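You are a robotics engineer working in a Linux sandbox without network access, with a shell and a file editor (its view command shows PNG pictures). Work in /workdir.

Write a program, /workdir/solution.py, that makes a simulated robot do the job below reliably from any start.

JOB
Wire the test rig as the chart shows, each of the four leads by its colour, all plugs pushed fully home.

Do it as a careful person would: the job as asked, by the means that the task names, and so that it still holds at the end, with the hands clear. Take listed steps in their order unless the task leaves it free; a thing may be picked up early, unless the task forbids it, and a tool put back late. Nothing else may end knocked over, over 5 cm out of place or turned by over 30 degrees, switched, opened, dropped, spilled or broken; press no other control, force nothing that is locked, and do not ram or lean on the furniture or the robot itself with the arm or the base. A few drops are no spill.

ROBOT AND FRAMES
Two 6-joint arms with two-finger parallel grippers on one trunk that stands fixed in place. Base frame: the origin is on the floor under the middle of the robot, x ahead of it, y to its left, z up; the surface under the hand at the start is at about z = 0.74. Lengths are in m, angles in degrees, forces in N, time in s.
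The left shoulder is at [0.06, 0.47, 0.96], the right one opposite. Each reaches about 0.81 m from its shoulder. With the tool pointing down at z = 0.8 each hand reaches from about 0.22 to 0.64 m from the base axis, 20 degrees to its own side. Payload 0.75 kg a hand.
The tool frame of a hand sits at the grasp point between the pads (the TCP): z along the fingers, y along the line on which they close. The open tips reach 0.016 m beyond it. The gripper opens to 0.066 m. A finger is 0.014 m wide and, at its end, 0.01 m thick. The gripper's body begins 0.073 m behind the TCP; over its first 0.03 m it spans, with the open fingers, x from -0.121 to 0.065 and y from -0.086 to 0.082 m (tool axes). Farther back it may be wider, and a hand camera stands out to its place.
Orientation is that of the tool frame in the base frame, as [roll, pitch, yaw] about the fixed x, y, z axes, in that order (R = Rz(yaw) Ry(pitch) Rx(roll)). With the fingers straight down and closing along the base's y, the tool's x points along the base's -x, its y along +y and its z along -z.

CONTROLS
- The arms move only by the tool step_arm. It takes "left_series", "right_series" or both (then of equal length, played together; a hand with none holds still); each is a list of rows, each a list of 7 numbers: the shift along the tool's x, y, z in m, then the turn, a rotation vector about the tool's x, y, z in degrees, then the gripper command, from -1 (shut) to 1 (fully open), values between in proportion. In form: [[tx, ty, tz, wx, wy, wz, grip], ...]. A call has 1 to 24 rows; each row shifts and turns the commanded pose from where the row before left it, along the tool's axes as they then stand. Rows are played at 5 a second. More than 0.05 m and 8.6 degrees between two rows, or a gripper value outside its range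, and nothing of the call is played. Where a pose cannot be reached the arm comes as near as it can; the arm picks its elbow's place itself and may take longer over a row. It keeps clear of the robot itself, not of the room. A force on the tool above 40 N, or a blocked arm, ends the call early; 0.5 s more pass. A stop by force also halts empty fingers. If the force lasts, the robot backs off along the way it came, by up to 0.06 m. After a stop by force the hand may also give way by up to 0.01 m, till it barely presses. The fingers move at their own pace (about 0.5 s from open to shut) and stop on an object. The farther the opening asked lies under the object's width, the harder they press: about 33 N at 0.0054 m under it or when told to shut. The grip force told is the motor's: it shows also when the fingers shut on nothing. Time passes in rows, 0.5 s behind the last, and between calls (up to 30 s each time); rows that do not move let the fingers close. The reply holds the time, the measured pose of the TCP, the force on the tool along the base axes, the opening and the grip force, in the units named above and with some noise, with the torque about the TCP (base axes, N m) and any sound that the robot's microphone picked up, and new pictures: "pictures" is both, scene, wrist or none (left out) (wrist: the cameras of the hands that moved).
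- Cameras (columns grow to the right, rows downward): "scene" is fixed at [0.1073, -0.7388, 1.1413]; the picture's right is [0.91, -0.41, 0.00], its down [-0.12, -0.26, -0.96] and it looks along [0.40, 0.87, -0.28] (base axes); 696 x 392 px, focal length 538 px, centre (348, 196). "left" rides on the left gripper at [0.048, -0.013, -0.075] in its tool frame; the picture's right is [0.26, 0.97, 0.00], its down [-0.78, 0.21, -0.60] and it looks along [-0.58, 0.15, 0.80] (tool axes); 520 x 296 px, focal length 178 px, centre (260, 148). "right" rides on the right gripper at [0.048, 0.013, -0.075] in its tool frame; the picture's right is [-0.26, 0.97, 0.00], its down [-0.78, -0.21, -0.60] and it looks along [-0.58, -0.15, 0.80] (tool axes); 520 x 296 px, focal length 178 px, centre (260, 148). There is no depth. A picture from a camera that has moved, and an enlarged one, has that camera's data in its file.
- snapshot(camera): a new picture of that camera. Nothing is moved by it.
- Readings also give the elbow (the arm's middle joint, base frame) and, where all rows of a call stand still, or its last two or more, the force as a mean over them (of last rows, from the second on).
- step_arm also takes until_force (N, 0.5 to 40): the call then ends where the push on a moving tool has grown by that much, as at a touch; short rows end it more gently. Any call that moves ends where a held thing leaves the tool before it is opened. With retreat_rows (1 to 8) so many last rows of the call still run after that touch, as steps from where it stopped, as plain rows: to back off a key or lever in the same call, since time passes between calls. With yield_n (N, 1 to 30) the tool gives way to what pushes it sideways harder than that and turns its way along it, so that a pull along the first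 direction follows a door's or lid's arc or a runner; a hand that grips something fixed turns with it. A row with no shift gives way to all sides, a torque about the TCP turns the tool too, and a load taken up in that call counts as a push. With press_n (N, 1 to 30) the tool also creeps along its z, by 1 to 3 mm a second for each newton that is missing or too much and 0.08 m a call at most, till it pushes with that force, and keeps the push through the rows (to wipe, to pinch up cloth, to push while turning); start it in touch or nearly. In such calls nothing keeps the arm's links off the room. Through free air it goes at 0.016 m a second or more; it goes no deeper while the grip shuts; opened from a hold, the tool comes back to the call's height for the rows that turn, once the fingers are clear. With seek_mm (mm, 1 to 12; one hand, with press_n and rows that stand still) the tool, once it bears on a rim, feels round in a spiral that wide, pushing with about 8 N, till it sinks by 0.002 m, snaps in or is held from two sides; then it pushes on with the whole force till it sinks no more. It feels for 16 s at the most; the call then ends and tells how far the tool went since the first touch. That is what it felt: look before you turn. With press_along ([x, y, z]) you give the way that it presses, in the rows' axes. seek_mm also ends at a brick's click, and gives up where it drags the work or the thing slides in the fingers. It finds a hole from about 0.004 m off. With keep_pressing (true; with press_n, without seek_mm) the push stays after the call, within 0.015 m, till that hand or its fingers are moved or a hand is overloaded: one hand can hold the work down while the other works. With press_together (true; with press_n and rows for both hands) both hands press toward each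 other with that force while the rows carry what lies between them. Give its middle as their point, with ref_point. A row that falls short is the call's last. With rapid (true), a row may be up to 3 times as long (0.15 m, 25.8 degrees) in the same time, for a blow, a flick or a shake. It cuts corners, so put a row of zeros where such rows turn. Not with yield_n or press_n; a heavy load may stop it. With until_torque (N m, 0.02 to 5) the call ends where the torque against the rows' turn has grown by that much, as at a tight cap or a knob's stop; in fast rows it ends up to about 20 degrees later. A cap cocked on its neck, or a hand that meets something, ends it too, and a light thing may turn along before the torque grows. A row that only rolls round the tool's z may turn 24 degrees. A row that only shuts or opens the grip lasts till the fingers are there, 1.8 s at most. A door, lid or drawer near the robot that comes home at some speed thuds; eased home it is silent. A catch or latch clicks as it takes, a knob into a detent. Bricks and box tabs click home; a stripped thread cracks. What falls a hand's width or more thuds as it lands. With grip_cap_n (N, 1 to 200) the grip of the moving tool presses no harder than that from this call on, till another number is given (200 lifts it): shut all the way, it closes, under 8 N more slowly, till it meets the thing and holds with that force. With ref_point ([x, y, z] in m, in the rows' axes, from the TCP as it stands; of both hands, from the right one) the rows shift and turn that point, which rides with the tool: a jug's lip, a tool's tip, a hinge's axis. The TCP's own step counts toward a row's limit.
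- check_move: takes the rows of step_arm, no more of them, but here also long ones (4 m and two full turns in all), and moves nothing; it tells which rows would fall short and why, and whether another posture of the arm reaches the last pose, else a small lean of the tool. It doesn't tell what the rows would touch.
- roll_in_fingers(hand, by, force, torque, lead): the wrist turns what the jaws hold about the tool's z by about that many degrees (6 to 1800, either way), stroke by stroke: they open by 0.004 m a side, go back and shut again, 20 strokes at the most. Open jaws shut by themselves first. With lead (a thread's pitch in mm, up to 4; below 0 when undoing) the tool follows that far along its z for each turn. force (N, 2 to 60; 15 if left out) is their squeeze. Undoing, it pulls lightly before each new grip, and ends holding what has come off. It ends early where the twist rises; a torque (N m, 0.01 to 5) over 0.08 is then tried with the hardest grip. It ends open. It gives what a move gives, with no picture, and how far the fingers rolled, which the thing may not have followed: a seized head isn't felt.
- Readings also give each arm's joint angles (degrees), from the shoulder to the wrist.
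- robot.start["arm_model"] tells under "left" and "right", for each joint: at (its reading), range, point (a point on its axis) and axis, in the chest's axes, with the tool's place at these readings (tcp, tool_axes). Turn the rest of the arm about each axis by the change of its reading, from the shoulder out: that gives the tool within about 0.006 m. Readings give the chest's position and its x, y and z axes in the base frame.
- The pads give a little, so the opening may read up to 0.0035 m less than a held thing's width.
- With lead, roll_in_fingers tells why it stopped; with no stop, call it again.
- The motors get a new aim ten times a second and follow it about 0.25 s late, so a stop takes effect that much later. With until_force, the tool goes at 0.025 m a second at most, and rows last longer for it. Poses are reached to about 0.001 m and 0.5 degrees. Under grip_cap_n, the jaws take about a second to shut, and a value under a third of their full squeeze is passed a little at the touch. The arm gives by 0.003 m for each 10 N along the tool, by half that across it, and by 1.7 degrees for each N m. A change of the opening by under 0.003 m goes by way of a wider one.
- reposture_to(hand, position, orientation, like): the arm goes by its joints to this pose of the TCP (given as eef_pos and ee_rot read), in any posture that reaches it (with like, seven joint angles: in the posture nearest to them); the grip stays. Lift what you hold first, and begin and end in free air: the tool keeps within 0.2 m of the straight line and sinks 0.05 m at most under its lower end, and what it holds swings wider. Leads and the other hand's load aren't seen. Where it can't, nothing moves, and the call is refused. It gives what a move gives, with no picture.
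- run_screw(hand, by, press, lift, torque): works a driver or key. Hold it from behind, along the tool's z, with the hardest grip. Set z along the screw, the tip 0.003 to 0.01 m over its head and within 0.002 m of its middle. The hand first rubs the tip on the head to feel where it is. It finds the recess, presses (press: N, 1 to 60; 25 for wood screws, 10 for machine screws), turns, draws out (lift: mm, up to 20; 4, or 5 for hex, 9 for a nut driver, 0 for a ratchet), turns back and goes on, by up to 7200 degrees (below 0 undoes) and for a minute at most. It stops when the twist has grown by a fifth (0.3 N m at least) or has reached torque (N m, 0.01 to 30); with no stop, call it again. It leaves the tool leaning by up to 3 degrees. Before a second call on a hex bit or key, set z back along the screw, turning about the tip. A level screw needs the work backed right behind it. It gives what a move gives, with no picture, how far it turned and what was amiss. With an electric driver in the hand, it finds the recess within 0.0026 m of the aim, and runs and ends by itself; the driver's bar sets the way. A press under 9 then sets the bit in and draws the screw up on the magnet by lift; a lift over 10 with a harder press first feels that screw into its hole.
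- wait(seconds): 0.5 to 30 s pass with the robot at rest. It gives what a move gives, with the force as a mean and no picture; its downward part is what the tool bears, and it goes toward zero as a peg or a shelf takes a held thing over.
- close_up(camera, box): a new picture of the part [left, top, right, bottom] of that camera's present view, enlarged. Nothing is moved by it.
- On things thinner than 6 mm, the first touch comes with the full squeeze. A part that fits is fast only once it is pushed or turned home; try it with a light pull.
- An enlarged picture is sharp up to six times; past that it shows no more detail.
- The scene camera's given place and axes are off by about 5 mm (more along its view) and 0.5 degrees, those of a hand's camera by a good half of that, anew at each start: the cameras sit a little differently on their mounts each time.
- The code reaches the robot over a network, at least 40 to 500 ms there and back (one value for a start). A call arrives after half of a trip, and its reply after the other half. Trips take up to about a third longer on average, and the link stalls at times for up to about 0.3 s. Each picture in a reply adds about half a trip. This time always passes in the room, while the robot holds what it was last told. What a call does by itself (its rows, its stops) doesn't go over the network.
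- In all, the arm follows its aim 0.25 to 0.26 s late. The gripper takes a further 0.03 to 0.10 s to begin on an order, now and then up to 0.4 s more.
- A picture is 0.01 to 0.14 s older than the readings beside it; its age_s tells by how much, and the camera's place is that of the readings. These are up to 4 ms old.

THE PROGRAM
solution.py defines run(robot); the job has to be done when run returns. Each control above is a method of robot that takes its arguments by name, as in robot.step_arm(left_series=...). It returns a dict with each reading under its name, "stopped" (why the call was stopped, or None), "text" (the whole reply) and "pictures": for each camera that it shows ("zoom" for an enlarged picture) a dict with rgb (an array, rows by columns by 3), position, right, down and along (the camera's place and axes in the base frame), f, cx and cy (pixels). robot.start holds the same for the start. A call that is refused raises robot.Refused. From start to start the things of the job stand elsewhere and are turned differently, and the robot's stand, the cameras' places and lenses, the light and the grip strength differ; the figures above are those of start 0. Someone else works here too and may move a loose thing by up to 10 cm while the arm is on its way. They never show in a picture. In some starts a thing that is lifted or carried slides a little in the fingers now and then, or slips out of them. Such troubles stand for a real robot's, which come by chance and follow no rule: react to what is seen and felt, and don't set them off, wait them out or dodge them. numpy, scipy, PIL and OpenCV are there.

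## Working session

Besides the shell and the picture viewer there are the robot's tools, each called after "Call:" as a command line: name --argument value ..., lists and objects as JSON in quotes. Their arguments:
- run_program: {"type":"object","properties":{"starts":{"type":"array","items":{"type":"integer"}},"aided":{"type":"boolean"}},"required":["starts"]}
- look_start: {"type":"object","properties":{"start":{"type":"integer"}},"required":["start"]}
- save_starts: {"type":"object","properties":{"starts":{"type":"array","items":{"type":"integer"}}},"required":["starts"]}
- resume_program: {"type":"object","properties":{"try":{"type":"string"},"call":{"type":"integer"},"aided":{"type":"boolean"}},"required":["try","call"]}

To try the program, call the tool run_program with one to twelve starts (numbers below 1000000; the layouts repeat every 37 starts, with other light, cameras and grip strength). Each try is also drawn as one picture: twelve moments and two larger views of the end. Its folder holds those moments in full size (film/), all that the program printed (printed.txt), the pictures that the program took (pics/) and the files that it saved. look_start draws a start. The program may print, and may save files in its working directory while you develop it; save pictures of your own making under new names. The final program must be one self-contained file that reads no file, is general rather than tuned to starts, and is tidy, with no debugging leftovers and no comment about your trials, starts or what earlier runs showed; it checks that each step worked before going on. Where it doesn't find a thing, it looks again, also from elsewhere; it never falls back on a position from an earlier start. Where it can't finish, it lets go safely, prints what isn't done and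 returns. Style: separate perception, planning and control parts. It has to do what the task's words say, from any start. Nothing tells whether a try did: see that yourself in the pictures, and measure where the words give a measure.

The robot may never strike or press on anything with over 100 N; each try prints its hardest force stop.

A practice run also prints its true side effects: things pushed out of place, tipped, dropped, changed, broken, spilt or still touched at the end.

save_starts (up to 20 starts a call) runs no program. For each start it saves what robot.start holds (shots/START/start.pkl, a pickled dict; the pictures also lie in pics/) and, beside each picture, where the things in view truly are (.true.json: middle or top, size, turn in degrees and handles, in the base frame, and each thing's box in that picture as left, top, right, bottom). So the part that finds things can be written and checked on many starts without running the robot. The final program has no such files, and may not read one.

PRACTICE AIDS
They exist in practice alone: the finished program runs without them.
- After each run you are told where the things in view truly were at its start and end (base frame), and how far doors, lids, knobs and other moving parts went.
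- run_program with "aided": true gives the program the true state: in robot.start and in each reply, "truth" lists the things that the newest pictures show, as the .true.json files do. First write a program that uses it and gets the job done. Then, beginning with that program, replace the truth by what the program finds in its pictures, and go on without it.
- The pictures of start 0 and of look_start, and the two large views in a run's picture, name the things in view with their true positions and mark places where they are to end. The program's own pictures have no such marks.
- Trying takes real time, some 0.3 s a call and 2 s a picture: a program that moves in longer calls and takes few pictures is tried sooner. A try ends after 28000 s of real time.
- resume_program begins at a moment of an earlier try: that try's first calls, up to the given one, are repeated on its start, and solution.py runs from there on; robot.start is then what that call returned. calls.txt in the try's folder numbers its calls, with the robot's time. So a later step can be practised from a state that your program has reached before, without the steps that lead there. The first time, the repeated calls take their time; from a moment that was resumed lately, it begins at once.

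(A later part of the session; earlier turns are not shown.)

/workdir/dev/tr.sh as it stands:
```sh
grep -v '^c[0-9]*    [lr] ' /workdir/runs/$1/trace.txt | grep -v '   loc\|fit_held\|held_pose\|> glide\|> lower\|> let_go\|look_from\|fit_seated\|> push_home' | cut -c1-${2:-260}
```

```bash
cd /workdir; sh dev/tr.sh 030_start98 200 | grep -v loose_plugs | tail -75
```

```text
c166 > insert right METER OUT
c184 = in_line -> True
c187 = push_home -> True
c193 = choose_move -> [rb(-74.3,67.7,4.6 y2 p0.0 r-0) s0.97 room20/20, BOOT JIG +, False]
c193 = plan -> grasp left lean20 back19 ease10
c197 = look_closer -> rb(-73.1,68.3,4.8 y4 p0.2 r-2) s1.00 room20/20
c197 = plan -> grasp left lean20 back19 ease11
c197 > pick left rb(-73.1,68.3,4.8 y4 p0.2 r-2) s1.00 room20/20 (-19.0,0.0,12.8 y180 p20.0 r180) [., ., ., ., ., ., ., .]
c197 = plan_entry -> [0.0000, [0.0200, 0.0200]]
c210 > insert left BOOT JIG +
c228 = in_line -> True
c232 = push_home -> True
c239 = choose_move -> [bb(-72.3,-28.3,4.6 y-52 p0.1 r-0) s0.98 room2/20, DC SUPPLY -, True]
c239 = plan_relay -> grasp left lean15 back19 ease11 bb(-72.3,-28.3,4.6 y-52 p0.1 r-0) s0.98 room2/20 to (-70.0,84.0,4.7 y0 p-0.0 r0)
c239 = plan -> grasp left lean15 back19 ease11 bb(-72.3,-28.3,4.6 y-52 p0.1 r-0) s0.98 room2/20 to (-70.0,84.0,4.7 y0 p-0.0 r0)
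c242 = look_closer -> bb(-72.1,-29.3,4.7 y-50 p0.1 r-1) s0.86 room2/20
c242 = plan_relay -> grasp left lean15 back19 ease11 bb(-72.1,-29.3,4.7 y-50 p0.1 r-1) s0.86 room2/20 to (-70.0,84.0,4.7 y0 p-0.0 r0)
c242 = plan -> grasp left lean15 back19 ease11 bb(-72.1,-29.3,4.7 y-50 p0.1 r-1) s0.86 room2/20 to (-70.0,84.0,4.7 y0 p-0.0 r0)
c242 > pick left bb(-72.1,-29.3,4.7 y-50 p0.1 r-1) s0.86 room2/20 (-19.0,0.0,12.6 y180 p15.0 r180) [., ., ., ., ., ., ., ., .]
c242 = plan_entry -> [0.0180, [0.0130, 0.0200]]
c250 > slide left (-73.4,-29.0,19.6 y130 p15.0 r180) [-11.6  13.7  -0. ]
c257 > lay_down left (-70.0,84.0,4.7 y0 p-0.0 r0)
c270 = choose_move -> [ww(-77.4,-98.1,4.0 y-9 p0.0 r0) s0.99 room20/20, DC SUPPLY USB, False]
c270 = plan -> grasp left lean25 back19 ease12
c273 = look_closer -> ww(-76.7,-97.2,4.2 y-7 p-0.1 r-0) s0.95 room20/20
c273 = plan -> grasp left lean25 back19 ease12
c273 > pick left ww(-76.7,-97.2,4.2 y-7 p-0.1 r-0) s0.95 room20/20 (-19.0,0.0,13.4 y180 p25.0 r180) [., ., ., ., ., ., ., ., .]
c273 = plan_entry -> [0.0000, [0.0200, 0.0200]]
c285 > insert left DC SUPPLY USB
c305 = in_line -> True
c308 = push_home -> True
c314 = choose_move -> [rb(-69.0,-5.8,4.6 y-43 p0.1 r-1) s0.99 room20/20, DC SUPPLY +, False]
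c314 = plan -> grasp left lean15 back19 ease11
c318 = look_closer -> rb(-68.8,-7.5,4.9 y-43 p-0.1 r-2) s1.00 room20/20
c318 = plan -> grasp left lean15 back19 ease11
c318 > pick left rb(-68.8,-7.5,4.9 y-43 p-0.1 r-2) s1.00 room20/20 (-19.0,0.0,12.6 y180 p15.0 r180) [., ., ., ., ., ., ., ., ., .]
c318 = plan_entry -> [0.0000, [0.0200, 0.0200]]
c331 > insert left DC SUPPLY +
c348 = in_line -> True
c352 = push_home -> True
c359 = choose_move -> None
c362 = choose_move -> None
c366 = choose_move -> [bb(-37.7,44.1,4.6 y-18 p0.2 r-0) s0.94 room20/11, DC SUPPLY -, False]
c366 = plan -> grasp left lean20 back19 ease11
c370 = look_closer -> bb(-36.9,44.9,4.4 y-18 p0.3 r-0) s0.78 room20/0 FOULED
c370 = plan -> grasp left lean20 back19 ease11
c370 > pick left bb(-36.9,44.9,4.4 y-18 p0.3 r-0) s0.78 room20/0 FOULED (-19.0,0.0,12.8 y180 p20.0 r180) [., ., ., ., ., ., ., ., ., ., .]
c370 = plan_entry -> [0.0000, [0.0200, 0.0000]]
c384 > unhook left [., ., ., ., ., ., ., ., ., ., .]
c385 > insert left DC SUPPLY -
c402 = in_line -> True
c407 = push_home -> True
c409 > inspect .
c413 = gaps -> {'BOOT JIG +': 0.2, 'BOOT JIG -': -0.0}
c417 = gaps -> {'DC SUPPLY +': 0.3, 'DC SUPPLY -': 2.1, 'DC SUPPLY USB': -0.1}
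c422 = gaps -> {'METER IN': 0.6, 'METER OUT': 0.2}
c426 = gaps -> {'PHONE PORT': 0.1}
c426 > reseat . DC SUPPLY - 0.0021
c430 > pick left bb(-2.1,4.0,40.0 y0 p-0.0 r0) s1.00 room20/20 (-19.0,0.0,12.8 y180 p25.0 r180) [., ., ., ., ., ., ., ., ., ., .]
c430 = plan_entry -> [0.0000, [0.0200, 0.0200]]
c441 = push_home -> True
c444 > inspect .
c448 = gaps -> {'BOOT JIG +': 0.1, 'BOOT JIG -': -0.1}
c452 = gaps -> {'DC SUPPLY +': 0.4, 'DC SUPPLY -': 2.3, 'DC SUPPLY USB': -0.1}
c457 = gaps -> {'METER IN': 0.5, 'METER OUT': 0.1}
c461 = gaps -> {'PHONE PORT': 0.1}
c461 > reseat . DC SUPPLY - 0.0023
c465 > pick left bb(-2.3,4.0,40.0 y0 p-0.0 r0) s1.00 room20/20 (-19.0,0.0,12.8 y180 p25.0 r180) [., ., ., ., ., ., ., ., ., ., .]
c465 = plan_entry -> [0.0000, [0.0200, 0.0200]]
c477 = push_home -> True
c479 > inspect .
c483 = gaps -> {'BOOT JIG +': -0.0, 'BOOT JIG -': -0.2}
c487 = gaps -> {'DC SUPPLY +': 0.6, 'DC SUPPLY -': 2.5, 'DC SUPPLY USB': 0.0}
c492 = gaps -> {'METER IN': 0.4, 'METER OUT': -0.0}
c496 = gaps -> {'PHONE PORT': 0.0}
```

View /workdir/runs/030_start98/film.png

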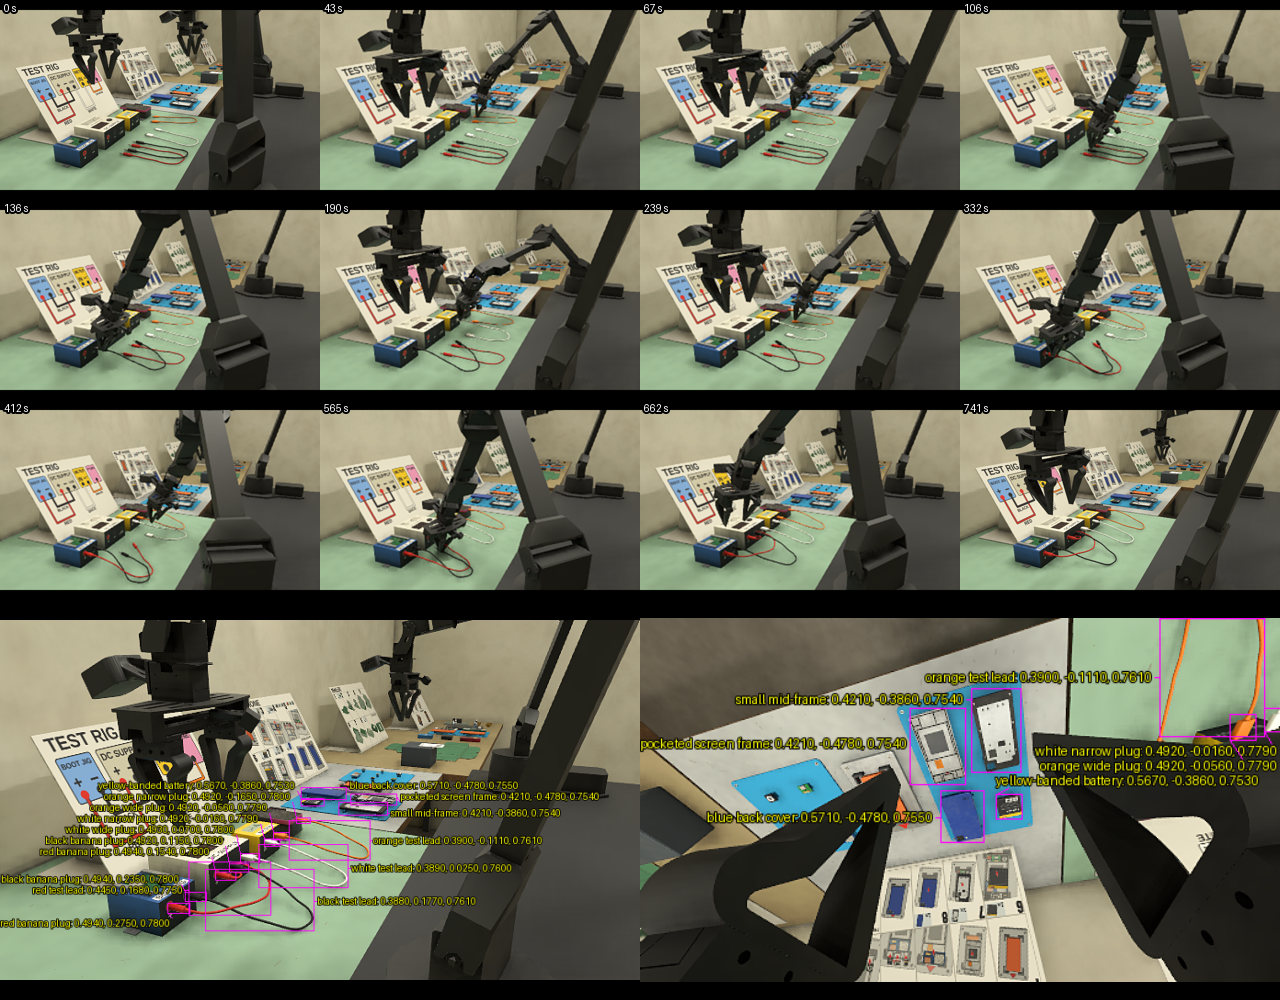

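```bash
cd /workdir/runs/030_start98/ov; ls | awk -F_ '$1>=365 && $1<=420' | tr '\n' ' '; python -c "
import cv2,numpy as np,glob
fs=[sorted(glob.glob(p))[-1] for p in ('0366*find*','0370*find*','038[6-9]*fit_held*','039[0-9]*fit_held*','038[6-9]*fit_rig*','0417*')]
im=[cv2.resize(cv2.imread(f),(832,474),interpolation=cv2.INTER_CUBIC) for f in fs]
cv2.imwrite('/tmp/a.png',np.vstack([np.hstack(im[i:i+2]) for i in (0,2,4)]))"; grep '^c\(38[3-9]\|39.\|40[0-9]\) ' ../trace.txt | cut -c1-190
```

```text
0365_086fit_rig.jpg 0366_087find.jpg 0368_088fit_rig.jpg 0369_089fit_rig.jpg 0370_090find.jpg 0387_091fit_rig.jpg 0388_092fit_held.jpg 0388_093fit_held.jpg 0392_094fit_rig.jpg 0393_095fit_held.jpg 0393_096fit_held.jpg 0411_097fit_rig.jpg 0412_098fit_rig.jpg 0413_099fit_seated.jpg 0413_100fit_seated.jpg 0415_101fit_rig.jpg 0416_102fit_rig.jpg 0417_103fit_seated.jpg 0417_104fit_seated.jpg 0417_105fit_seated.jpg 0420_106fit_rig.jpg c39    r 1 tip(-10.8,-275.6,43.7 y-0 p0.8 r-0) lead [-0.  -1.8 -4.5] F [-3.  -2.1  1.7] o11.4 q-24/37  
c383    l 1 tcp(-54.5,53.1,19.9 y-18 p-19.8 r0) lead [-7.2  2.2 -8. ] F [ 1.5 -0.8  2. ] o15.7 q-19/26  
c384    l 1 tcp(-54.5,52.6,19.9 y-19 p-19.9 r0) lead [-7.2  2.6 -8. ] F [0.5 0.4 6.9] o8.3 q-19/26  
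c384 > unhook left [., ., ., ., ., ., ., ., ., ., .]
c385    l 5 tip(-48.8,49.7,7.2 y-18 p0.7 r0) lead [-1.  -0.7 11.6] F [ 5.  -3.2 -3.3] o8.3 q-22/24  
c385 > insert left DC SUPPLY -
c386    l 12 tip(-15.9,1.6,52.2 y0 p0.2 r0) lead [-0.2  0.6 -3.9] F [-4.9  5.1  2.3] o8.3 q-22/45  
c387    l 1 tip(-15.7,1.3,51.8 y0 p0.2 r0) lead [-0.4  0.8 -3.5] F [-4.3  5.   1.8] o8.3 q-22/45  
c387    loc 0.89 177 f178 [-0.  -0.2  0.1  0.1  0.5 -0. ]
c388    fit_held 0.70 96
c388    fit_held 0.70 96
c388 = held_pose -> (-13.9,-0.0,19.5 y-180 p-20.4 r180)
c388 > glide left DC SUPPLY - [0. 0.] -0.0060
c389    l 1 tip(-12.8,1.9,50.0 y0 p0.1 r-0) lead [-3.8  5.  -8.7] F [-0.1  0.4  1.1] o8.3 q-23/44  
c390    l 1 tip(-11.1,2.8,46.8 y-0 p-0.2 r0) lead [ 1.3  1.  -4.7] F [-4.9  4.7  1.5] o8.3 q-23/43  
c391    l 1 tip(-5.9,2.3,43.8 y-0 p0.1 r-0) lead [-0.5  1.5 -4.6] F [-5.1  5.6  0.6] o8.3 q-23/44  
c392    l 1 tip(-5.9,2.3,43.8 y-0 p0.1 r-0) lead [-0.5  1.5 -4.6] F [-2.9  2.5  1.7] o8.3 q-23/44  
c392    loc 0.90 167 f178 [ 0.1 -0.1 -0.1 -0.1  0.1  0. ]
c393    fit_held 0.72 99
c393    fit_held 0.72 99
c393 = held_pose -> (-13.8,-0.0,19.3 y-180 p-20.8 r180)
c393 > glide left DC SUPPLY - [0. 0.] 0.0025
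c394    l 1 tip(-3.8,3.2,44.9 y0 p0.0 r-0) lead [-0.4  2.  -6.3] F [-3.3  2.1  0.8] o8.3 q-23/44  
c395    l 1 tip(-2.7,3.7,43.5 y0 p-0.1 r-0) lead [-1.6  1.9 -6.6] F [-2.3  2.4  1.9] o8.3 q-24/43  
c396    l 1 tip(-3.5,4.4,39.5 y-0 p0.2 r0) lead [-0.7  1.1 -4.2] F [-4.4  3.9  1.3] o8.3 q-24/43  
c397    l 1 tip(-2.9,3.1,39.6 y-0 p0.1 r0) lead [ 0.4  1.8 -3.4] F [-5.6  5.   0.7] o8.3 q-23/43  
c398    l 1 tip(-0.4,4.6,40.3 y-0 p-0.0 r0) lead [-0.5  0.8 -3.2] F [-3.3  3.2  1.7] o8.3 q-23/43  
c399    l 1 tip(0.5,3.9,40.0 y0 p-0.1 r-0) lead [ 0.2  1.3 -3.6] F [-5.3  4.2  2. ] o8.3 q-23/43  
c400    l 1 tip(1.7,3.7,39.6 y-0 p-0.3 r0) lead [ 0.5  1.7 -3.7] F [-5.4  5.6  1.2] o8.3 q-24/43  
c401    l 1 tip(1.8,4.2,39.3 y0 p0.1 r-0) lead [ 0.4  2.5 -4.7] F [-4.6  4.5  1.1] o8.3 q-23/43  
c402    l 1 tip(2.8,4.4,39.1 y0 p0.2 r-0) lead [ 1.   2.5 -5. ] F [-8.5  6.7  3. ] o8.3 q-23/43  
c402 = in_line -> True
c402 > push_home left DC SUPPLY -
c403    l 9 tip(11.1,4.0,37.9 y-0 p1.7 r0) lead [-7.8  2.7 -4.7] F [-19.4   9.4   4.1] o8.4 q-20/46  P16
c404    l 9 tip(14.7,3.8,38.2 y-0 p2.6 r1) lead [-11.6   2.7  -5.5] F [-27.1  11.2   4.1] o8.4 q-19/47  P19
c405    l 9 tip(15.3,3.7,38.0 y-1 p2.9 r1) lead [-12.3   2.6  -5.6] F [-27.2   9.4   2.3] o8.3 q-18/48  P21
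c406    l 9 tip(19.4,3.9,38.1 y-1 p3.2 r1) lead [-16.6   2.2  -5.8] F [-28.2   9.6   1.9] o8.3 q-18/48 {'heard': 'snap'} P23
c407    l 3 tip(20.3,4.2,38.6 y-1 p3.2 r1) lead [0. 0. 0.] F [-1.3  0.9  4.1] o8.4 q-18/48 {'stopped': 'stopped in row 1 (left hand): the force on the tool changed by as much as was asked; t
c407 = push_home -> True
c407 > let_go left
c408    l 1 tip(20.1,3.7,38.8 y-1 p3.1 r1) lead [ 0.2  0.5 -0.1] F [ 2.  -1.9  0.3] o18.8 q-18/48  
c409    l 5 tcp(-25.1,4.0,104.3 y-1 p-17.6 r1) lead [-0.2 -1.2 12.1] F [ 5.  -4.4 -2. ] o18.8 q-17/54  
c409 > inspect .
c409 > look_from left (-30.0,145.0,150.0 y165 p19.4 r175)
```

View /tmp/a.png

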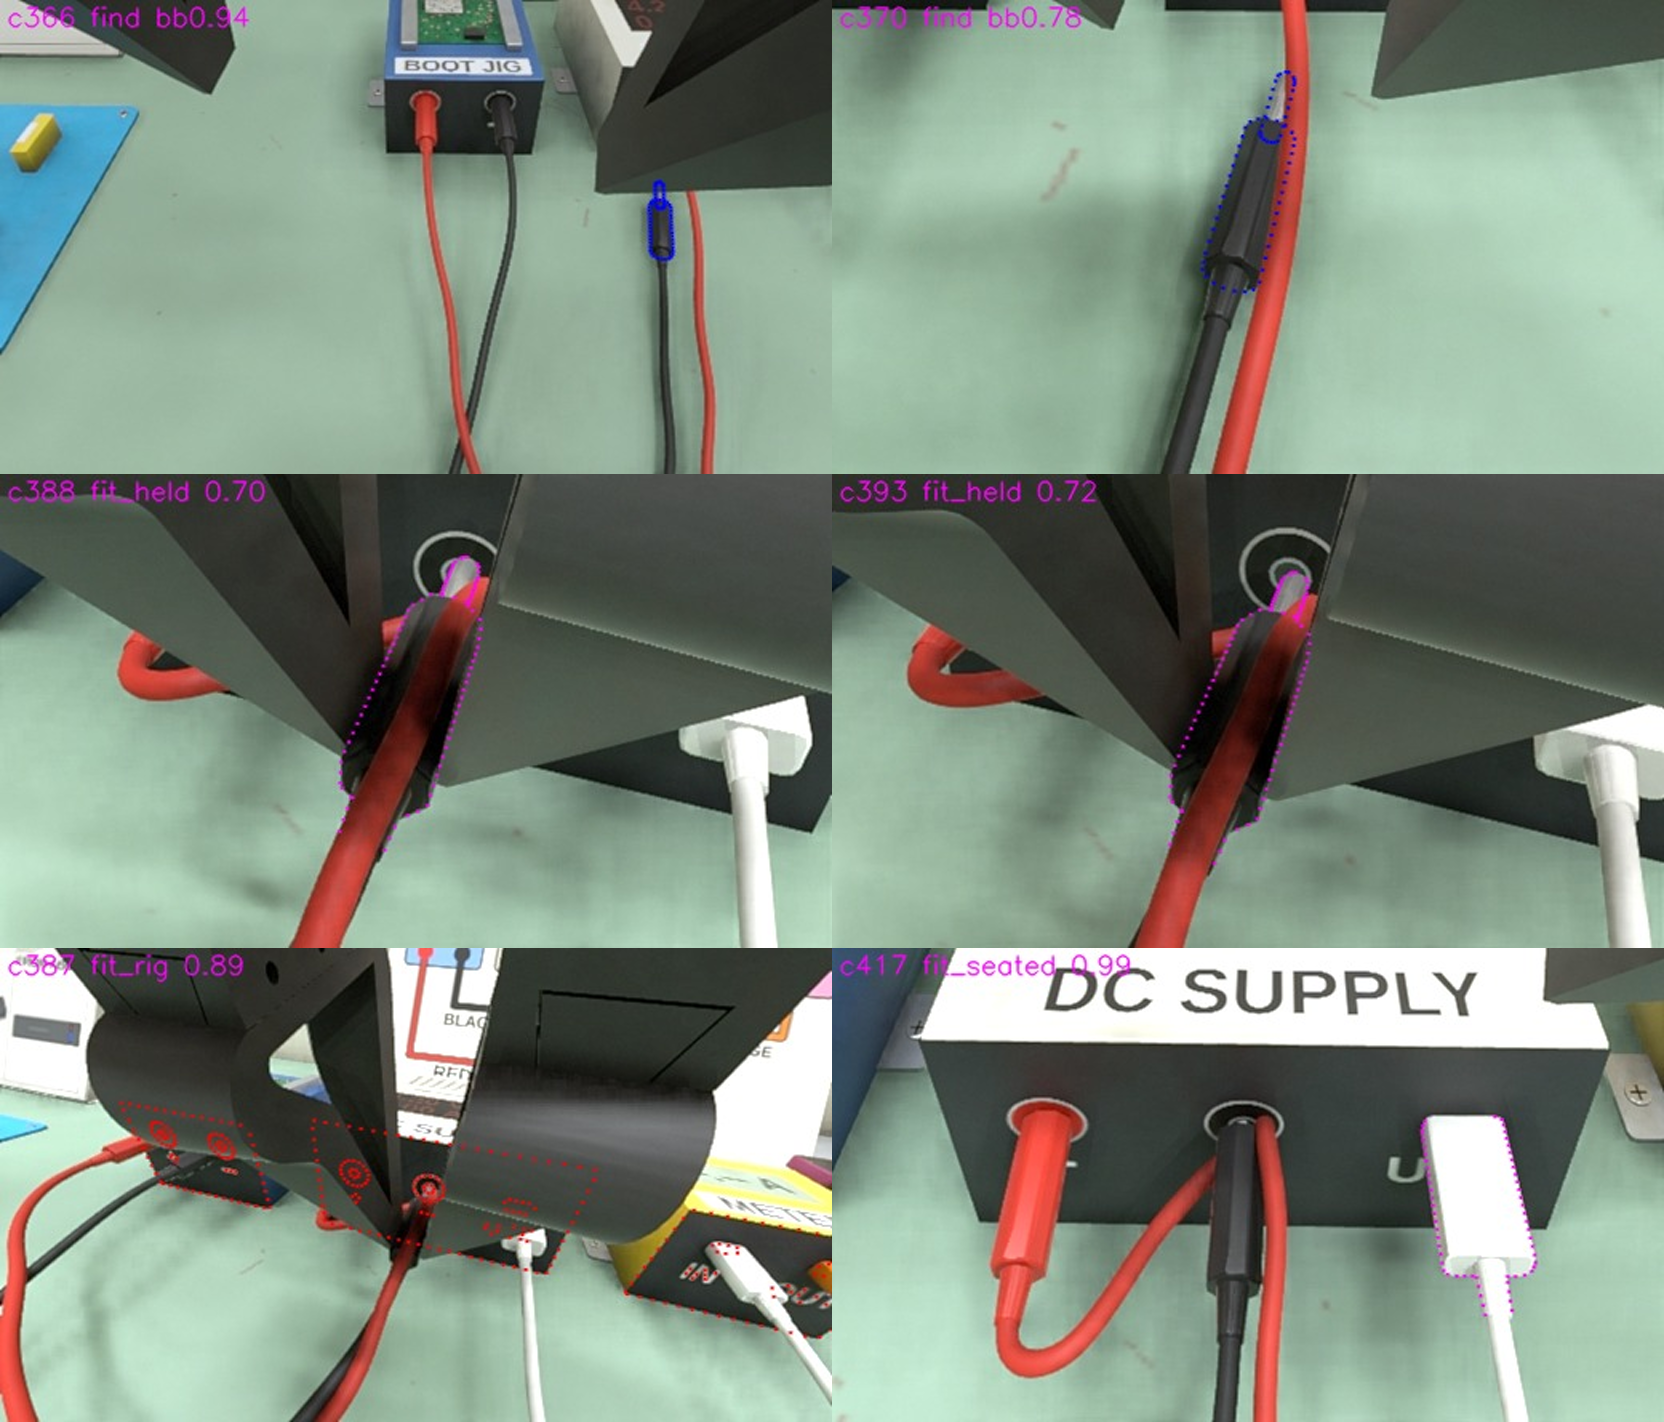

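```bash
cd /workdir; sh dev/tr.sh 030_start89 230 | grep -v 'plan_entry\|= plan ->\|in_line' | head -60;  sh dev/tr.sh 030_start89 230 | grep 'loose_plugs' | tail -60 | cut -c1-120 | sort -k4 | uniq -c -f3 | head -20
```

```text
c0 mount left True [ 47.2  -8.5 -74. ]
c0 mount right True [ 52.8  12.1 -76.4]
c5 = loose_plugs -> [rb(-50.6,156.8,4.6 y-32 p0.1 r-0) s0.99 room20/20, rb(-16.7,211.1,4.6 y-33 p0.1 r-0) s0.98 room20/20]
c9 = loose_plugs -> [bb(-62.2,16.7,4.6 y-13 p0.2 r0) s1.00 room20/20, bb(-76.6,-45.8,4.6 y-13 p0.1 r-0) s1.00 room20/20, ow(-106.7,-225.2,3.9 y-25 p0.2 r0) s0.97 room20/20, rb(-50.4,157.5,4.5 y-33 p0.1 r0) s0.92 room20/20, ww(-127
c13 = loose_plugs -> [bb(-76.8,-45.1,4.6 y-13 p0.2 r0) s1.00 room20/20, ow(-106.3,-225.0,4.0 y-24 p0.2 r-0) s1.00 room20/20, on(-154.7,-273.1,3.3 y-20 p0.1 r-0) s1.00 room20/20, wn(-104.5,-153.3,3.3 y17 p0.1 r0) s0.99 room20/20 un
c13 = choose_move -> [on(-154.7,-273.1,3.3 y-20 p0.1 r-0) s1.00 room20/20, PHONE PORT, False]
c16 = loose_plugs -> [on(-153.9,-272.3,3.2 y-20 p0.5 r0) s1.00 room20/20, ow(-155.9,-273.8,3.9 y-23 p0.0 r-0) s0.56 room20/20]
c16 = look_closer -> on(-153.9,-272.3,3.2 y-20 p0.5 r0) s1.00 room20/20
c16 > pick right on(-153.9,-272.3,3.2 y-20 p0.5 r0) s1.00 room20/20 (-19.0,0.0,14.1 y180 p20.0 r180) [., ., ., .]
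c28 > insert right PHONE PORT
c49 = push_home -> True
c54 = loose_plugs -> [wn(-101.6,-146.9,3.3 y34 p0.1 r0) s1.00 room20/20 under-orange, bb(-76.7,-45.2,4.6 y-13 p0.2 r0) s1.00 room20/20, ow(-81.0,-194.6,3.9 y-4 p0.2 r0) s0.99 room20/20, ww(-128.2,-90.7,4.0 y23 p0.1 r-0) s0.96 room
c54 = choose_move -> [bb(-62.2,16.7,4.6 y-13 p0.2 r0) s1.00 room20/20, BOOT JIG -, False]
c58 = loose_plugs -> [bb(-62.1,16.2,4.7 y-13 p0.3 r0) s1.00 room20/20]
c58 = look_closer -> bb(-62.1,16.2,4.7 y-13 p0.3 r0) s1.00 room20/20
c58 > pick left bb(-62.1,16.2,4.7 y-13 p0.3 r0) s1.00 room20/20 (-19.0,0.0,12.8 y180 p25.0 r180) [., ., ., ., .]
c69 > insert left BOOT JIG -
c89 = push_home -> True
c95 = loose_plugs -> [bb(-77.7,-50.2,4.6 y-38 p0.1 r-0) s1.00 room20/20, ow(-80.8,-195.6,4.0 y-3 p0.1 r-0) s0.98 room20/20, ww(-128.0,-92.2,4.0 y23 p0.0 r-0) s0.88 room20/20, wn(-101.6,-148.0,3.2 y34 p0.1 r-0) s0.87 room20/20, rb(
c95 = choose_move -> [bb(-77.7,-50.2,4.6 y-38 p0.1 r-0) s1.00 room20/20, DC SUPPLY -, False]
c98 = loose_plugs -> [bb(-77.6,-51.0,4.7 y-38 p0.2 r-2) s0.97 room20/20]
c98 = look_closer -> bb(-77.6,-51.0,4.7 y-38 p0.2 r-2) s0.97 room20/20
c98 > pick left bb(-77.6,-51.0,4.7 y-38 p0.2 r-2) s0.97 room20/20 (-19.0,0.0,12.8 y180 p25.0 r180) [., ., ., ., ., .]
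c108 > insert left DC SUPPLY -
c128 = push_home -> True
c134 = loose_plugs -> [ow(-80.8,-195.7,4.0 y-3 p0.1 r-0) s0.98 room20/20, ww(-127.9,-92.1,4.0 y24 p0.1 r0) s0.87 room20/20, wn(-101.8,-148.0,3.2 y35 p0.1 r0) s0.83 room20/20, rb(-50.7,157.3,4.6 y-32 p0.1 r0) s0.79 room20/20 FOULED
c134 = choose_move -> [ww(-127.9,-92.1,4.0 y24 p0.1 r0) s0.87 room20/20, DC SUPPLY USB, False]
c138 = loose_plugs -> [ww(-127.8,-91.8,3.9 y24 p-0.0 r-0) s0.99 room20/20, wn(-125.1,-93.3,3.3 y20 p0.1 r0) s0.57 room2/20]
c138 = look_closer -> ww(-127.8,-91.8,3.9 y24 p-0.0 r-0) s0.99 room20/20
c138 > pick right ww(-127.8,-91.8,3.9 y24 p-0.0 r-0) s0.99 room20/20 (-19.0,0.0,13.4 y180 p20.0 r180) [., ., ., ., ., ., .]
c151 > insert right DC SUPPLY USB
c176 = push_home -> True
c181 = loose_plugs -> [wn(-67.4,-148.4,3.2 y20 p0.0 r0) s1.00 room20/2 under-orange, ow(-58.1,-171.3,3.9 y-6 p0.2 r-0) s0.99 room3/20 under-white]
c181 = choose_move -> [rb(-50.4,157.5,4.5 y-33 p0.1 r0) s0.92 room20/20, DC SUPPLY +, False]
c185 = loose_plugs -> [rb(-51.1,156.1,4.8 y-32 p0.1 r-2) s1.00 room2/20]
c185 = look_closer -> rb(-51.1,156.1,4.8 y-32 p0.1 r-2) s1.00 room2/20
c185 > pick left rb(-51.1,156.1,4.8 y-32 p0.1 r-2) s1.00 room2/20 (-19.0,0.0,12.6 y180 p15.0 r180) [., ., ., ., ., ., ., .]
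c194 > slide left (-52.0,156.6,18.7 y148 p15.0 r180) [-15.2   9.6  -0. ]
c200 > insert left DC SUPPLY +
c221 = push_home -> True
c227 = loose_plugs -> [rb(-14.2,218.3,4.5 y29 p0.1 r0) s0.97 room20/20]
c227 = choose_move -> [rb(-14.2,218.3,4.5 y29 p0.1 r0) s0.97 room20/20, BOOT JIG +, False]
c230 = loose_plugs -> [rb(-14.5,218.4,4.7 y28 p0.3 r-2) s1.00 room20/20]
c230 = look_closer -> rb(-14.5,218.4,4.7 y28 p0.3 r-2) s1.00 room20/20
c230 > pick left rb(-14.5,218.4,4.7 y28 p0.3 r-2) s1.00 room20/20 (-19.0,0.0,12.8 y180 p25.0 r180) [., ., ., ., ., ., ., ., .]
c245 > insert left BOOT JIG +
c265 = push_home -> True
c271 = loose_plugs -> []
c271 = choose_move -> [wn(-67.4,-148.4,3.2 y20 p0.0 r0) s1.00 room20/2 under-orange, METER IN, False]
c275 = loose_plugs -> [wn(-67.8,-147.7,3.3 y22 p0.1 r0) s1.00 room20/1]
c275 = look_closer -> wn(-67.8,-147.7,3.3 y22 p0.1 r0) s1.00 room20/1
c275 > pick right wn(-67.8,-147.7,3.3 y22 p0.1 r0) s1.00 room20/1 (-19.0,0.0,13.9 y180 p15.0 r180) [., ., ., ., ., ., ., ., ., .]
c290 > slide right (-57.6,-143.6,18.6 y-158 p15.0 r180) [-27.9 -11.1  -0. ]
c300 > insert right METER IN
c328 = push_home -> True
c335 = loose_plugs -> []
c335 = choose_move -> None
c339 = loose_plugs -> []
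c339 = choose_move -> None
c343 = loose_plugs -> []
     60 c339 = loose_plugs -> []
```

View /workdir/runs/030_start89/film.png

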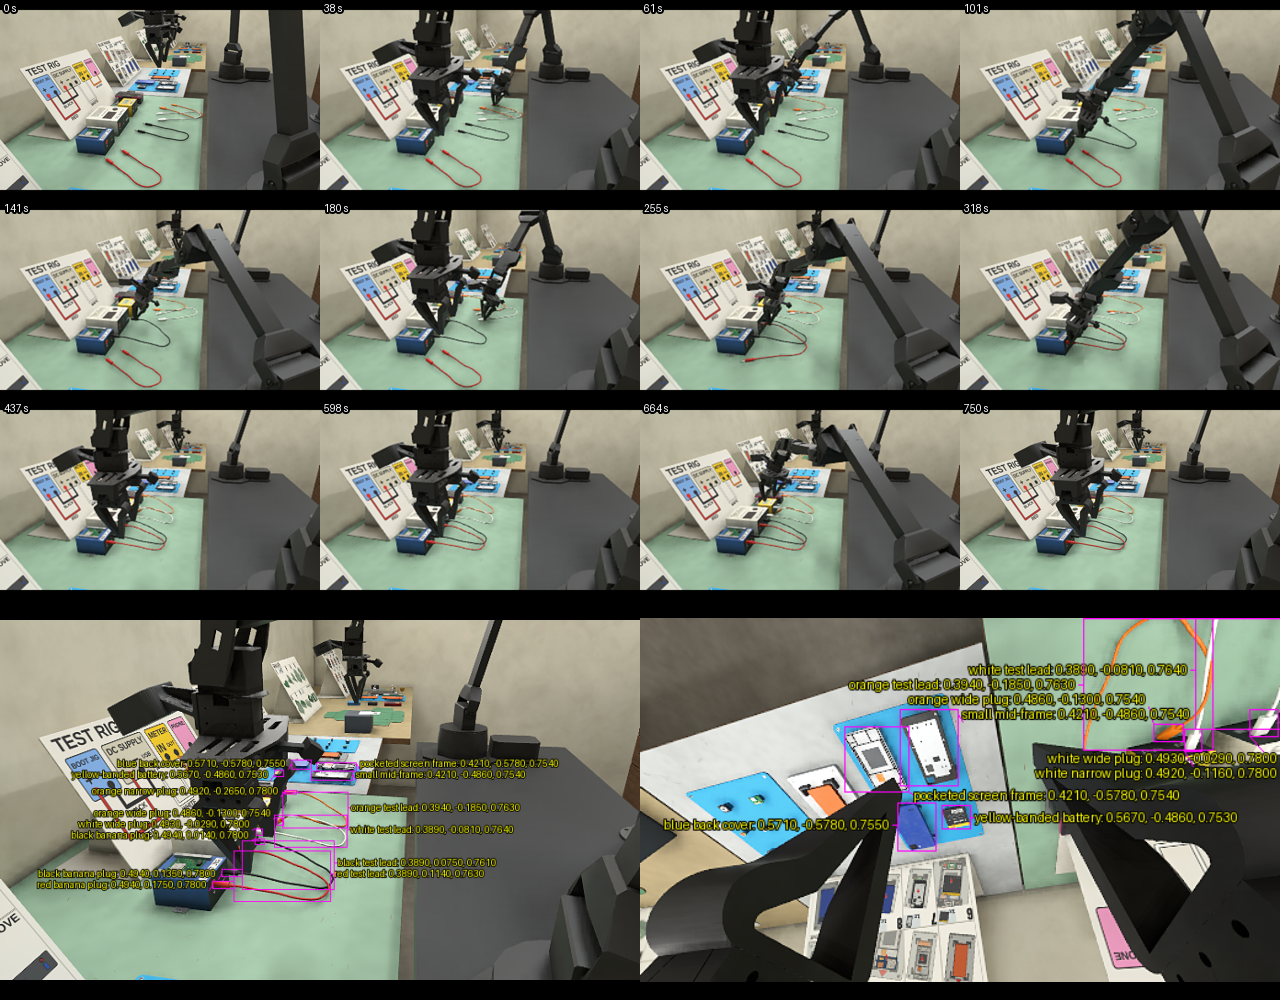

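```bash
cd /workdir/runs/030_start89/ov; ls | awk -F_ '$1>=270 && $1<=400' | tr '\n' ' '; python -c "
import cv2,numpy as np,glob
fs=[sorted(glob.glob(p))[-1] for p in ('0181*find*','0275*find*','030[0-9]*fit_rig*','0335*find*','035[0-4]*find*','035[5-8]*find*')]
fs+=[f for f in sorted(glob.glob('0[34]*fit_seated*'))][5:7]
im=[cv2.resize(cv2.imread(f),(728,414),interpolation=cv2.INTER_CUBIC) for f in fs]
cv2.imwrite('/tmp/a.png',np.vstack([np.hstack(im[i:i+2]) for i in (0,2,4,6)]))"
```

```text
0270_060fit_rig.jpg 0271_061find.jpg 0274_062fit_rig.jpg 0275_063find.jpg 0302_064fit_rig.jpg 0303_065fit_rig.jpg 0304_066fit_held.jpg 0304_067fit_held.jpg 0309_068fit_rig.jpg 0310_069fit_rig.jpg 0311_070fit_held.jpg 0311_071fit_held.jpg 0333_072fit_rig.jpg 0334_073fit_rig.jpg 0335_074find.jpg 0338_075fit_rig.jpg 0338_076fit_rig.jpg 0339_077find.jpg 0341_078fit_rig.jpg 0342_079fit_rig.jpg 0343_080find.jpg 0345_081fit_rig.jpg 0346_082fit_rig.jpg 0347_083find.jpg 0350_084fit_rig.jpg 0351_085fit_rig.jpg 0352_086find.jpg 0354_087fit_rig.jpg 0355_088find.jpg 0357_089fit_rig.jpg 0358_090fit_rig.jpg 0359_091find.jpg 0362_092fit_rig.jpg 0363_093fit_rig.jpg 0364_094find.jpg 0366_095fit_rig.jpg 0367_096fit_rig.jpg 0368_097find.jpg 0370_098fit_rig.jpg 0371_099fit_rig.jpg 0372_100find.jpg 0374_101fit_rig.jpg 0375_102fit_rig.jpg 0376_103find.jpg 0379_104fit_rig.jpg 0380_105find.jpg 0382_106fit_rig.jpg 0383_107find.jpg 0386_108fit_rig.jpg 0387_109fit_rig.jpg 0388_110fit_seated.jpg 0388_111fit_seated.jpg 0390_112fit_rig.jpg 0391_113fit_rig.jpg 0392_114fit_seated.jpg 0392_115fit_seated.jpg 0392_116fit_seated.jpg 0395_117fit_rig.jpg 0396_118fit_rig.jpg 0397_119fit_seated.jpg 0397_120fit_seated.jpg 0399_121fit_rig.jpg 0400_122fit_seated.jpg 
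```

View /tmp/a.png

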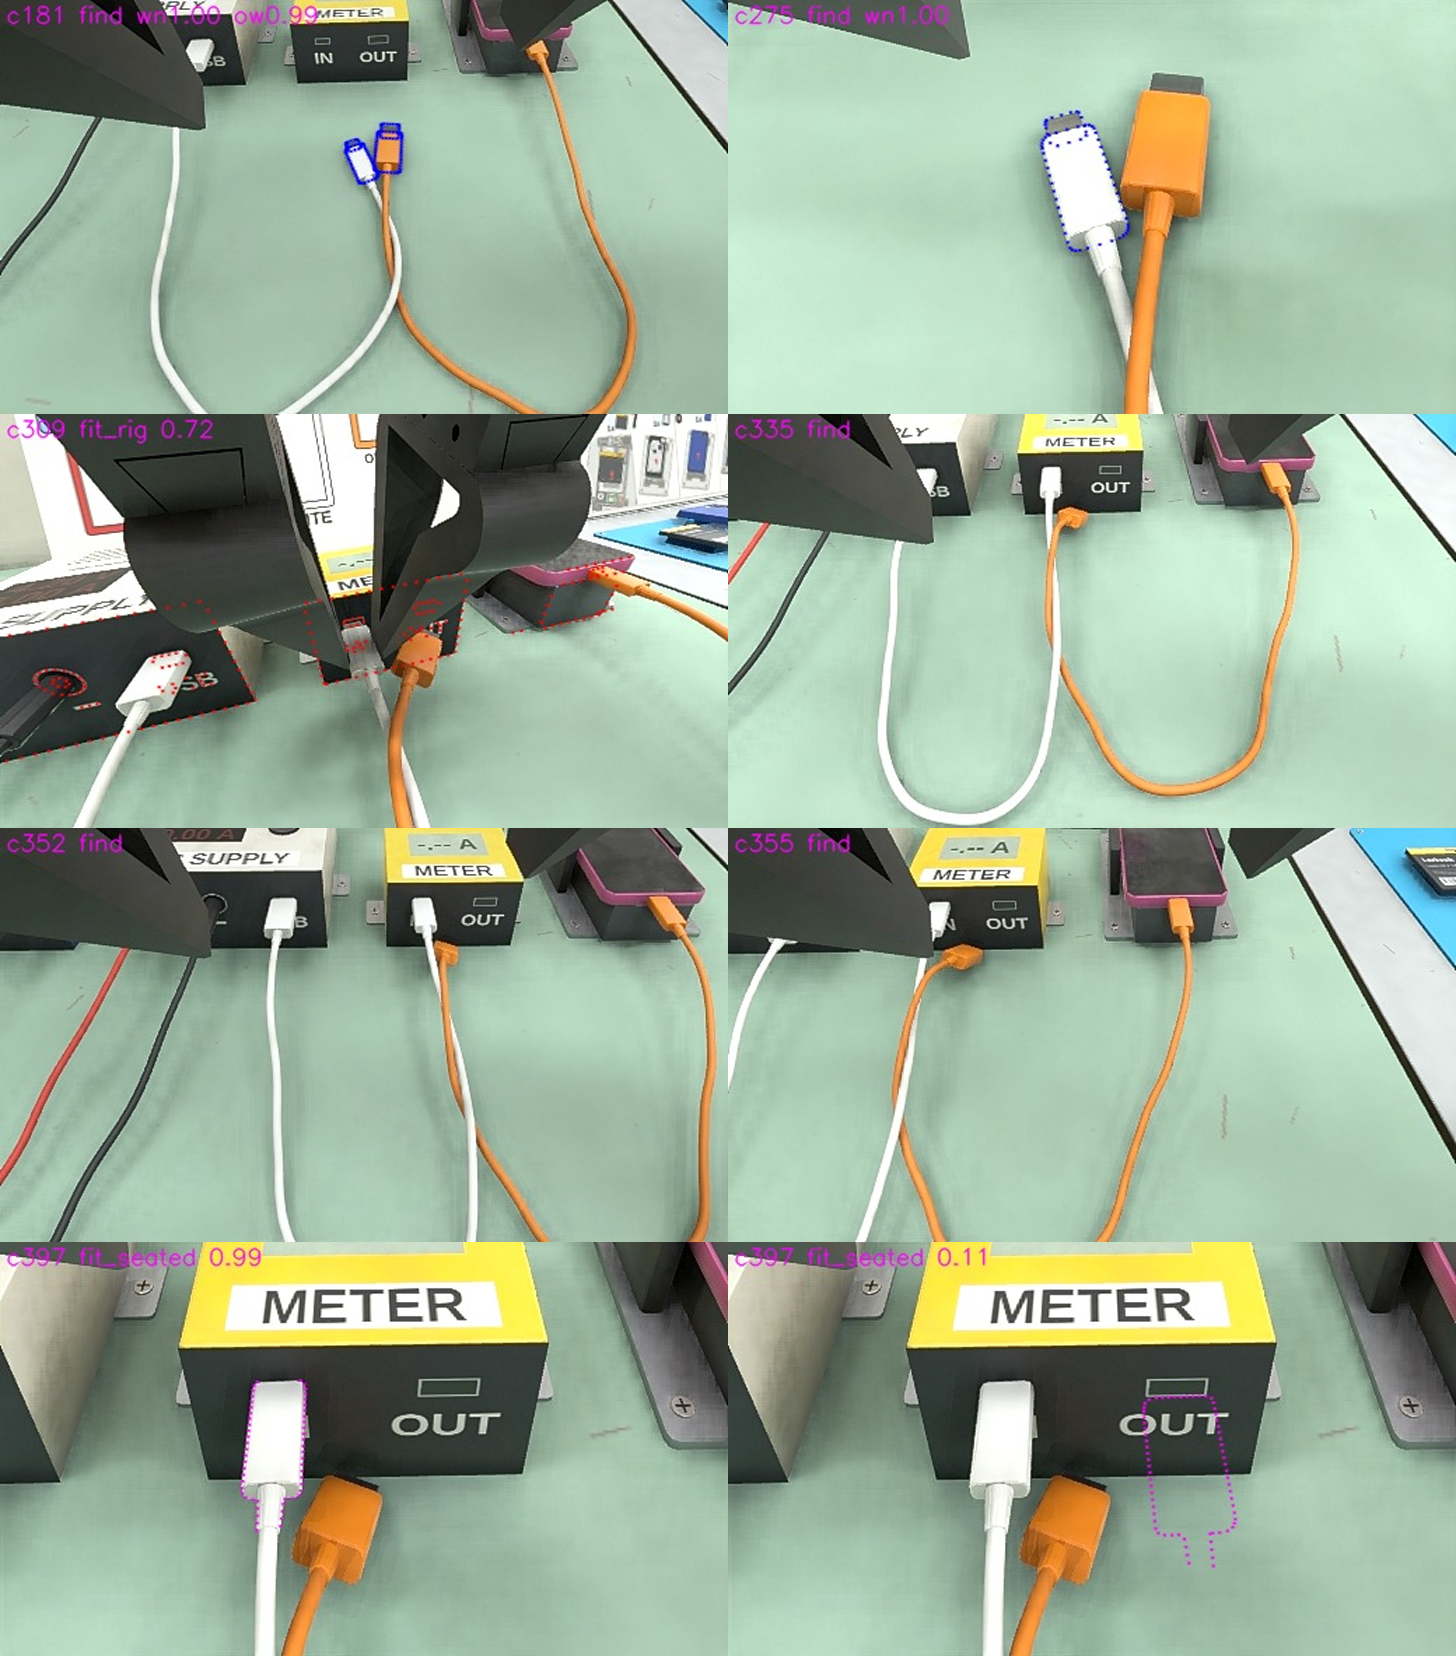

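```bash
cd /workdir; for r in 126 138 83 52; do echo == $r; grep -n -B9 -A2 'passed its limit\|left the tool' runs/030_start$r/trace.txt | grep -v 'loose_plugs' | cut -c1-175 | head -34; done
```

```text
== 126
689-c439 > lower right (-44.0,-169.2,18.5 y-159 p5.0 r180)
690-c440    r 1 tcp(-44.0,-169.5,19.3 y21 p-5.2 r0) lead [-1.2  0.4 11.4] F [ 5.4  4.3 -1.4] o14.5 q-1/47  
691-c441    r 1 tcp(-44.0,-169.5,19.7 y21 p-5.3 r0) lead [-1.2  0.4 10.9] F [ 4.   3.9 -2.9] o14.5 q-1/46  
692-c442    r 1 tcp(-44.0,-169.2,19.2 y22 p-5.0 r0) lead [-4.5 -1.3 -5.1] F [-6.6 -4.4  2.7] o14.9 q-1/47  
693-c443    r 1 tcp(-43.8,-169.4,19.2 y22 p-5.1 r-0) lead [-4.4 -1.4 -6. ] F [-4.7 -3.6  2.8] o14.9 q-1/47  
694-c444    r 1 tcp(-44.0,-168.1,19.2 y21 p-5.0 r0) lead [-3.8 -0.9 -6.7] F [-4.9 -3.6  3.6] o14.7 q-1/47  
695-c445    r 1 tcp(-43.5,-169.8,17.9 y22 p-5.0 r-0) lead [-6.3 -6.3 -9.7] F [1.7 2.6 2.7] o14.6 q-1/47  
696-c446    r 1 tcp(-44.4,-171.0,17.4 y21 p-4.7 r-0) lead [-5.4 -5.1 -9.2] F [ 0.1  2.1 10.4] o3.4 q-1/47  
697-c446 > drag right (-92.3,-126.8,2.3 y0 p-0.0 r0)
698:c447    r 13 tcp(-65.8,-156.3,31.0 y9 p-5.7 r-0) lead [0. 0. 0.] F [-4.8 -2.  -0.3] o3.4 q-3/47 {'stopped': 'stopped in row 10 (right hand): the force on the tool passed i
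699:c447 !! drag the right arm was stopped: stopped in row 10 (right hand): the force on the tool passed its limit at 40 N (the readings are from after the stop); the commande
700-c447 > let_go right
701-c448    r 1 tcp(-63.8,-157.6,31.1 y10 p-5.8 r-0) lead [-2.   1.3 -0.1] F [ 1.3  1.4 -0.2] o19.3 q-3/47  
== 138
209-c136    l 1 tip(0.4,-127.1,40.2 y-0 p-0.2 r-0) lead [-0.5  4.4 -5.2] F [-3.5  0.3  4.4] o11.3 q-25/60  
210-c137    l 1 tip(0.9,-126.5,40.0 y-0 p-0.1 r-0) lead [-0.5  4.6 -5.4] F [-5.6  5.   5. ] o11.3 q-25/60  
211-c138    l 1 tip(1.4,-126.5,40.7 y-0 p0.1 r-0) lead [ 0.3  4.9 -6.7] F [-9.   6.9  3.9] o11.3 q-25/60  
212-c139    l 1 tip(1.5,-126.6,40.2 y-0 p0.1 r-0) lead [ 2.7  5.6 -6.2] F [-7.5  3.9  4.9] o11.3 q-25/60  
213-c140    l 1 tip(1.8,-126.9,40.8 y-0 p0.0 r-0) lead [ 3.7  6.4 -7.6] F [-9.5  5.2  5.3] o11.3 q-25/60  
214-c141    l 1 tip(2.1,-126.9,40.5 y0 p0.2 r0) lead [ 4.8  6.6 -8. ] F [-18.   11.7   8.6] o11.3 q-25/62  
215-c141 = in_line -> True
216-c141 > push_home left METER IN
217-c142    l 9 tip(7.9,-126.6,40.4 y-0 p1.5 r1) lead [-1.4  5.7 -8.3] F [-26.8  16.9   7.1] o11.4 q-23/66 {'heard': 'snap'} P16
218:c143    l 9 tip(7.2,-127.2,39.3 y-0 p2.9 r1) lead [0. 0. 0.] F [-4.4  3.9  6.7] o11.4 q-22/69 {'stopped': 'stopped in row 7 (left hand): the force on the tool passed its l
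219-c144    l 3 tip(7.1,-127.3,39.9 y-1 p2.9 r1) lead [0. 0. 0.] F [ 3.3 -4.6  6.5] o11.4 q-22/69 {'stopped': 'stopped in row 3 (left hand): the force on the tool changed by a
220-c144 = push_home -> True
== 83
505-c326    r 1 tip(-0.3,-125.9,42.1 y0 p-0.4 r0) lead [ 4.5  1.7 16.1] F [ 3.8  7.  -1.3] o11.0 q-23/55  
506-c327    r 1 tip(-0.8,-125.8,41.0 y0 p-0.1 r0) lead [ 3.7  2.  15.5] F [ 5.4  8.1 -1.1] o11.0 q-23/55  
507-c328    r 1 tip(0.5,-125.6,41.2 y0 p-0.2 r0) lead [ 2.5 -2.5 -7.1] F [-7.7 -8.9  3.9] o11.0 q-23/56  
508-c329    r 1 tip(0.6,-125.4,40.8 y0 p-0.2 r0) lead [ 2.5 -2.9 -7.6] F [-7.2 -8.4  4. ] o11.0 q-23/56  
509-c330    r 1 tip(1.2,-125.6,41.4 y-0 p-0.1 r-0) lead [ 2.1 -2.9 -9.7] F [-10.3 -10.6   5.6] o11.0 q-23/57  
510-c331    r 1 tip(1.1,-125.2,41.1 y-0 p0.1 r-0) lead [  3.8  -3.5 -10. ] F [-12.9 -12.1   6.5] o11.0 q-23/57  
511-c331 = in_line -> True
512-c331 > push_home right METER IN
513-c332    r 9 tip(4.3,-126.3,41.6 y1 p2.1 r-1) lead [  0.   -2.3 -11.3] F [-15.6  -8.5  -1.8] o11.0 q-20/60  P16
514:c333    r 9 tip(7.2,-126.2,40.7 y1 p4.2 r-2) lead [0. 0. 0.] F [-3.8 -3.8  4.6] o11.0 q-18/64 {'stopped': 'stopped in row 9 (right hand): the force on the tool passed its 
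515:c334    r 9 tip(6.8,-125.2,41.4 y0 p5.9 r-3) lead [0. 0. 0.] F [-0.9 -0.1  5.4] o11.0 q-17/69 {'stopped': 'stopped in row 5 (right hand): the force on the tool passed its 
516-c335    r 3 tip(6.3,-125.9,40.7 y-0 p6.0 r-3) lead [0. 0. 0.] F [-3.  -3.2  3. ] o11.0 q-17/69 {'stopped': 'stopped in row 1 (right hand): the force on the tool changed by
517-c335 = push_home -> True
== 52
600-c390    r 1 tcp(-48.0,-225.7,19.2 y-38 p-25.1 r-0) lead [-1.8 -1.1 -4. ] F [-2.9 -2.7  2. ] o20.3 q-35/46  
601-c390 > slide right (-48.2,-225.2,19.3 y142 p25.0 r180) [-14.1  11.2  -0. ]
602-c391    r 1 tcp(-49.9,-222.2,19.7 y-39 p-25.1 r0) lead [-3.7 -1.7 -4.7] F [-0.5 -2.   1. ] o20.3 q-35/46  
603-c392    r 1 tcp(-54.4,-220.9,18.7 y-38 p-25.0 r-1) lead [-2.8 -1.3 -3.9] F [-1.  -2.2  2.8] o20.8 q-34/47  
604-c393    r 1 tcp(-56.9,-218.1,18.8 y-39 p-24.8 r-1) lead [-3.  -1.2 -3.5] F [-2.6 -2.6  1.5] o20.7 q-34/47  
605-c394    r 1 tcp(-59.3,-214.6,19.8 y-38 p-25.5 r-1) lead [-2.7 -2.5 -3.7] F [-2.3 -2.   0.8] o20.7 q-35/47  
606-c395    r 1 tcp(-63.0,-214.6,19.6 y-39 p-25.1 r-1) lead [-2.7 -1.2 -4.2] F [-3.3 -4.1  0.6] o20.7 q-34/48  
607-c396    r 1 tcp(-63.0,-214.0,19.7 y-39 p-24.9 r-1) lead [-2.7 -1.9 -4.4] F [-3.9 -3.6  2.4] o11.4 q-33/48  
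608-c396 > insert right METER IN
609:c397    r 14 tip(-35.0,-183.2,66.9 y-21 p0.0 r0) lead [0. 0. 0.] F [ 3.   1.2 -0.7] o0.1 q-31/50 {'stopped': 'stopped in row 10 (right hand): the held thing left the tool;
610:c397 !! insert the right arm was stopped: stopped in row 10 (right hand): the held thing left the tool; the commanded pose is now the measured one
611-c397 > let_go right
612-c398    r 1 tip(-34.9,-184.5,67.3 y-22 p0.0 r0) lead [-0.1  1.3 -0.4] F [ 2.1  1.9 -0.3] o19.0 q-31/50  
```

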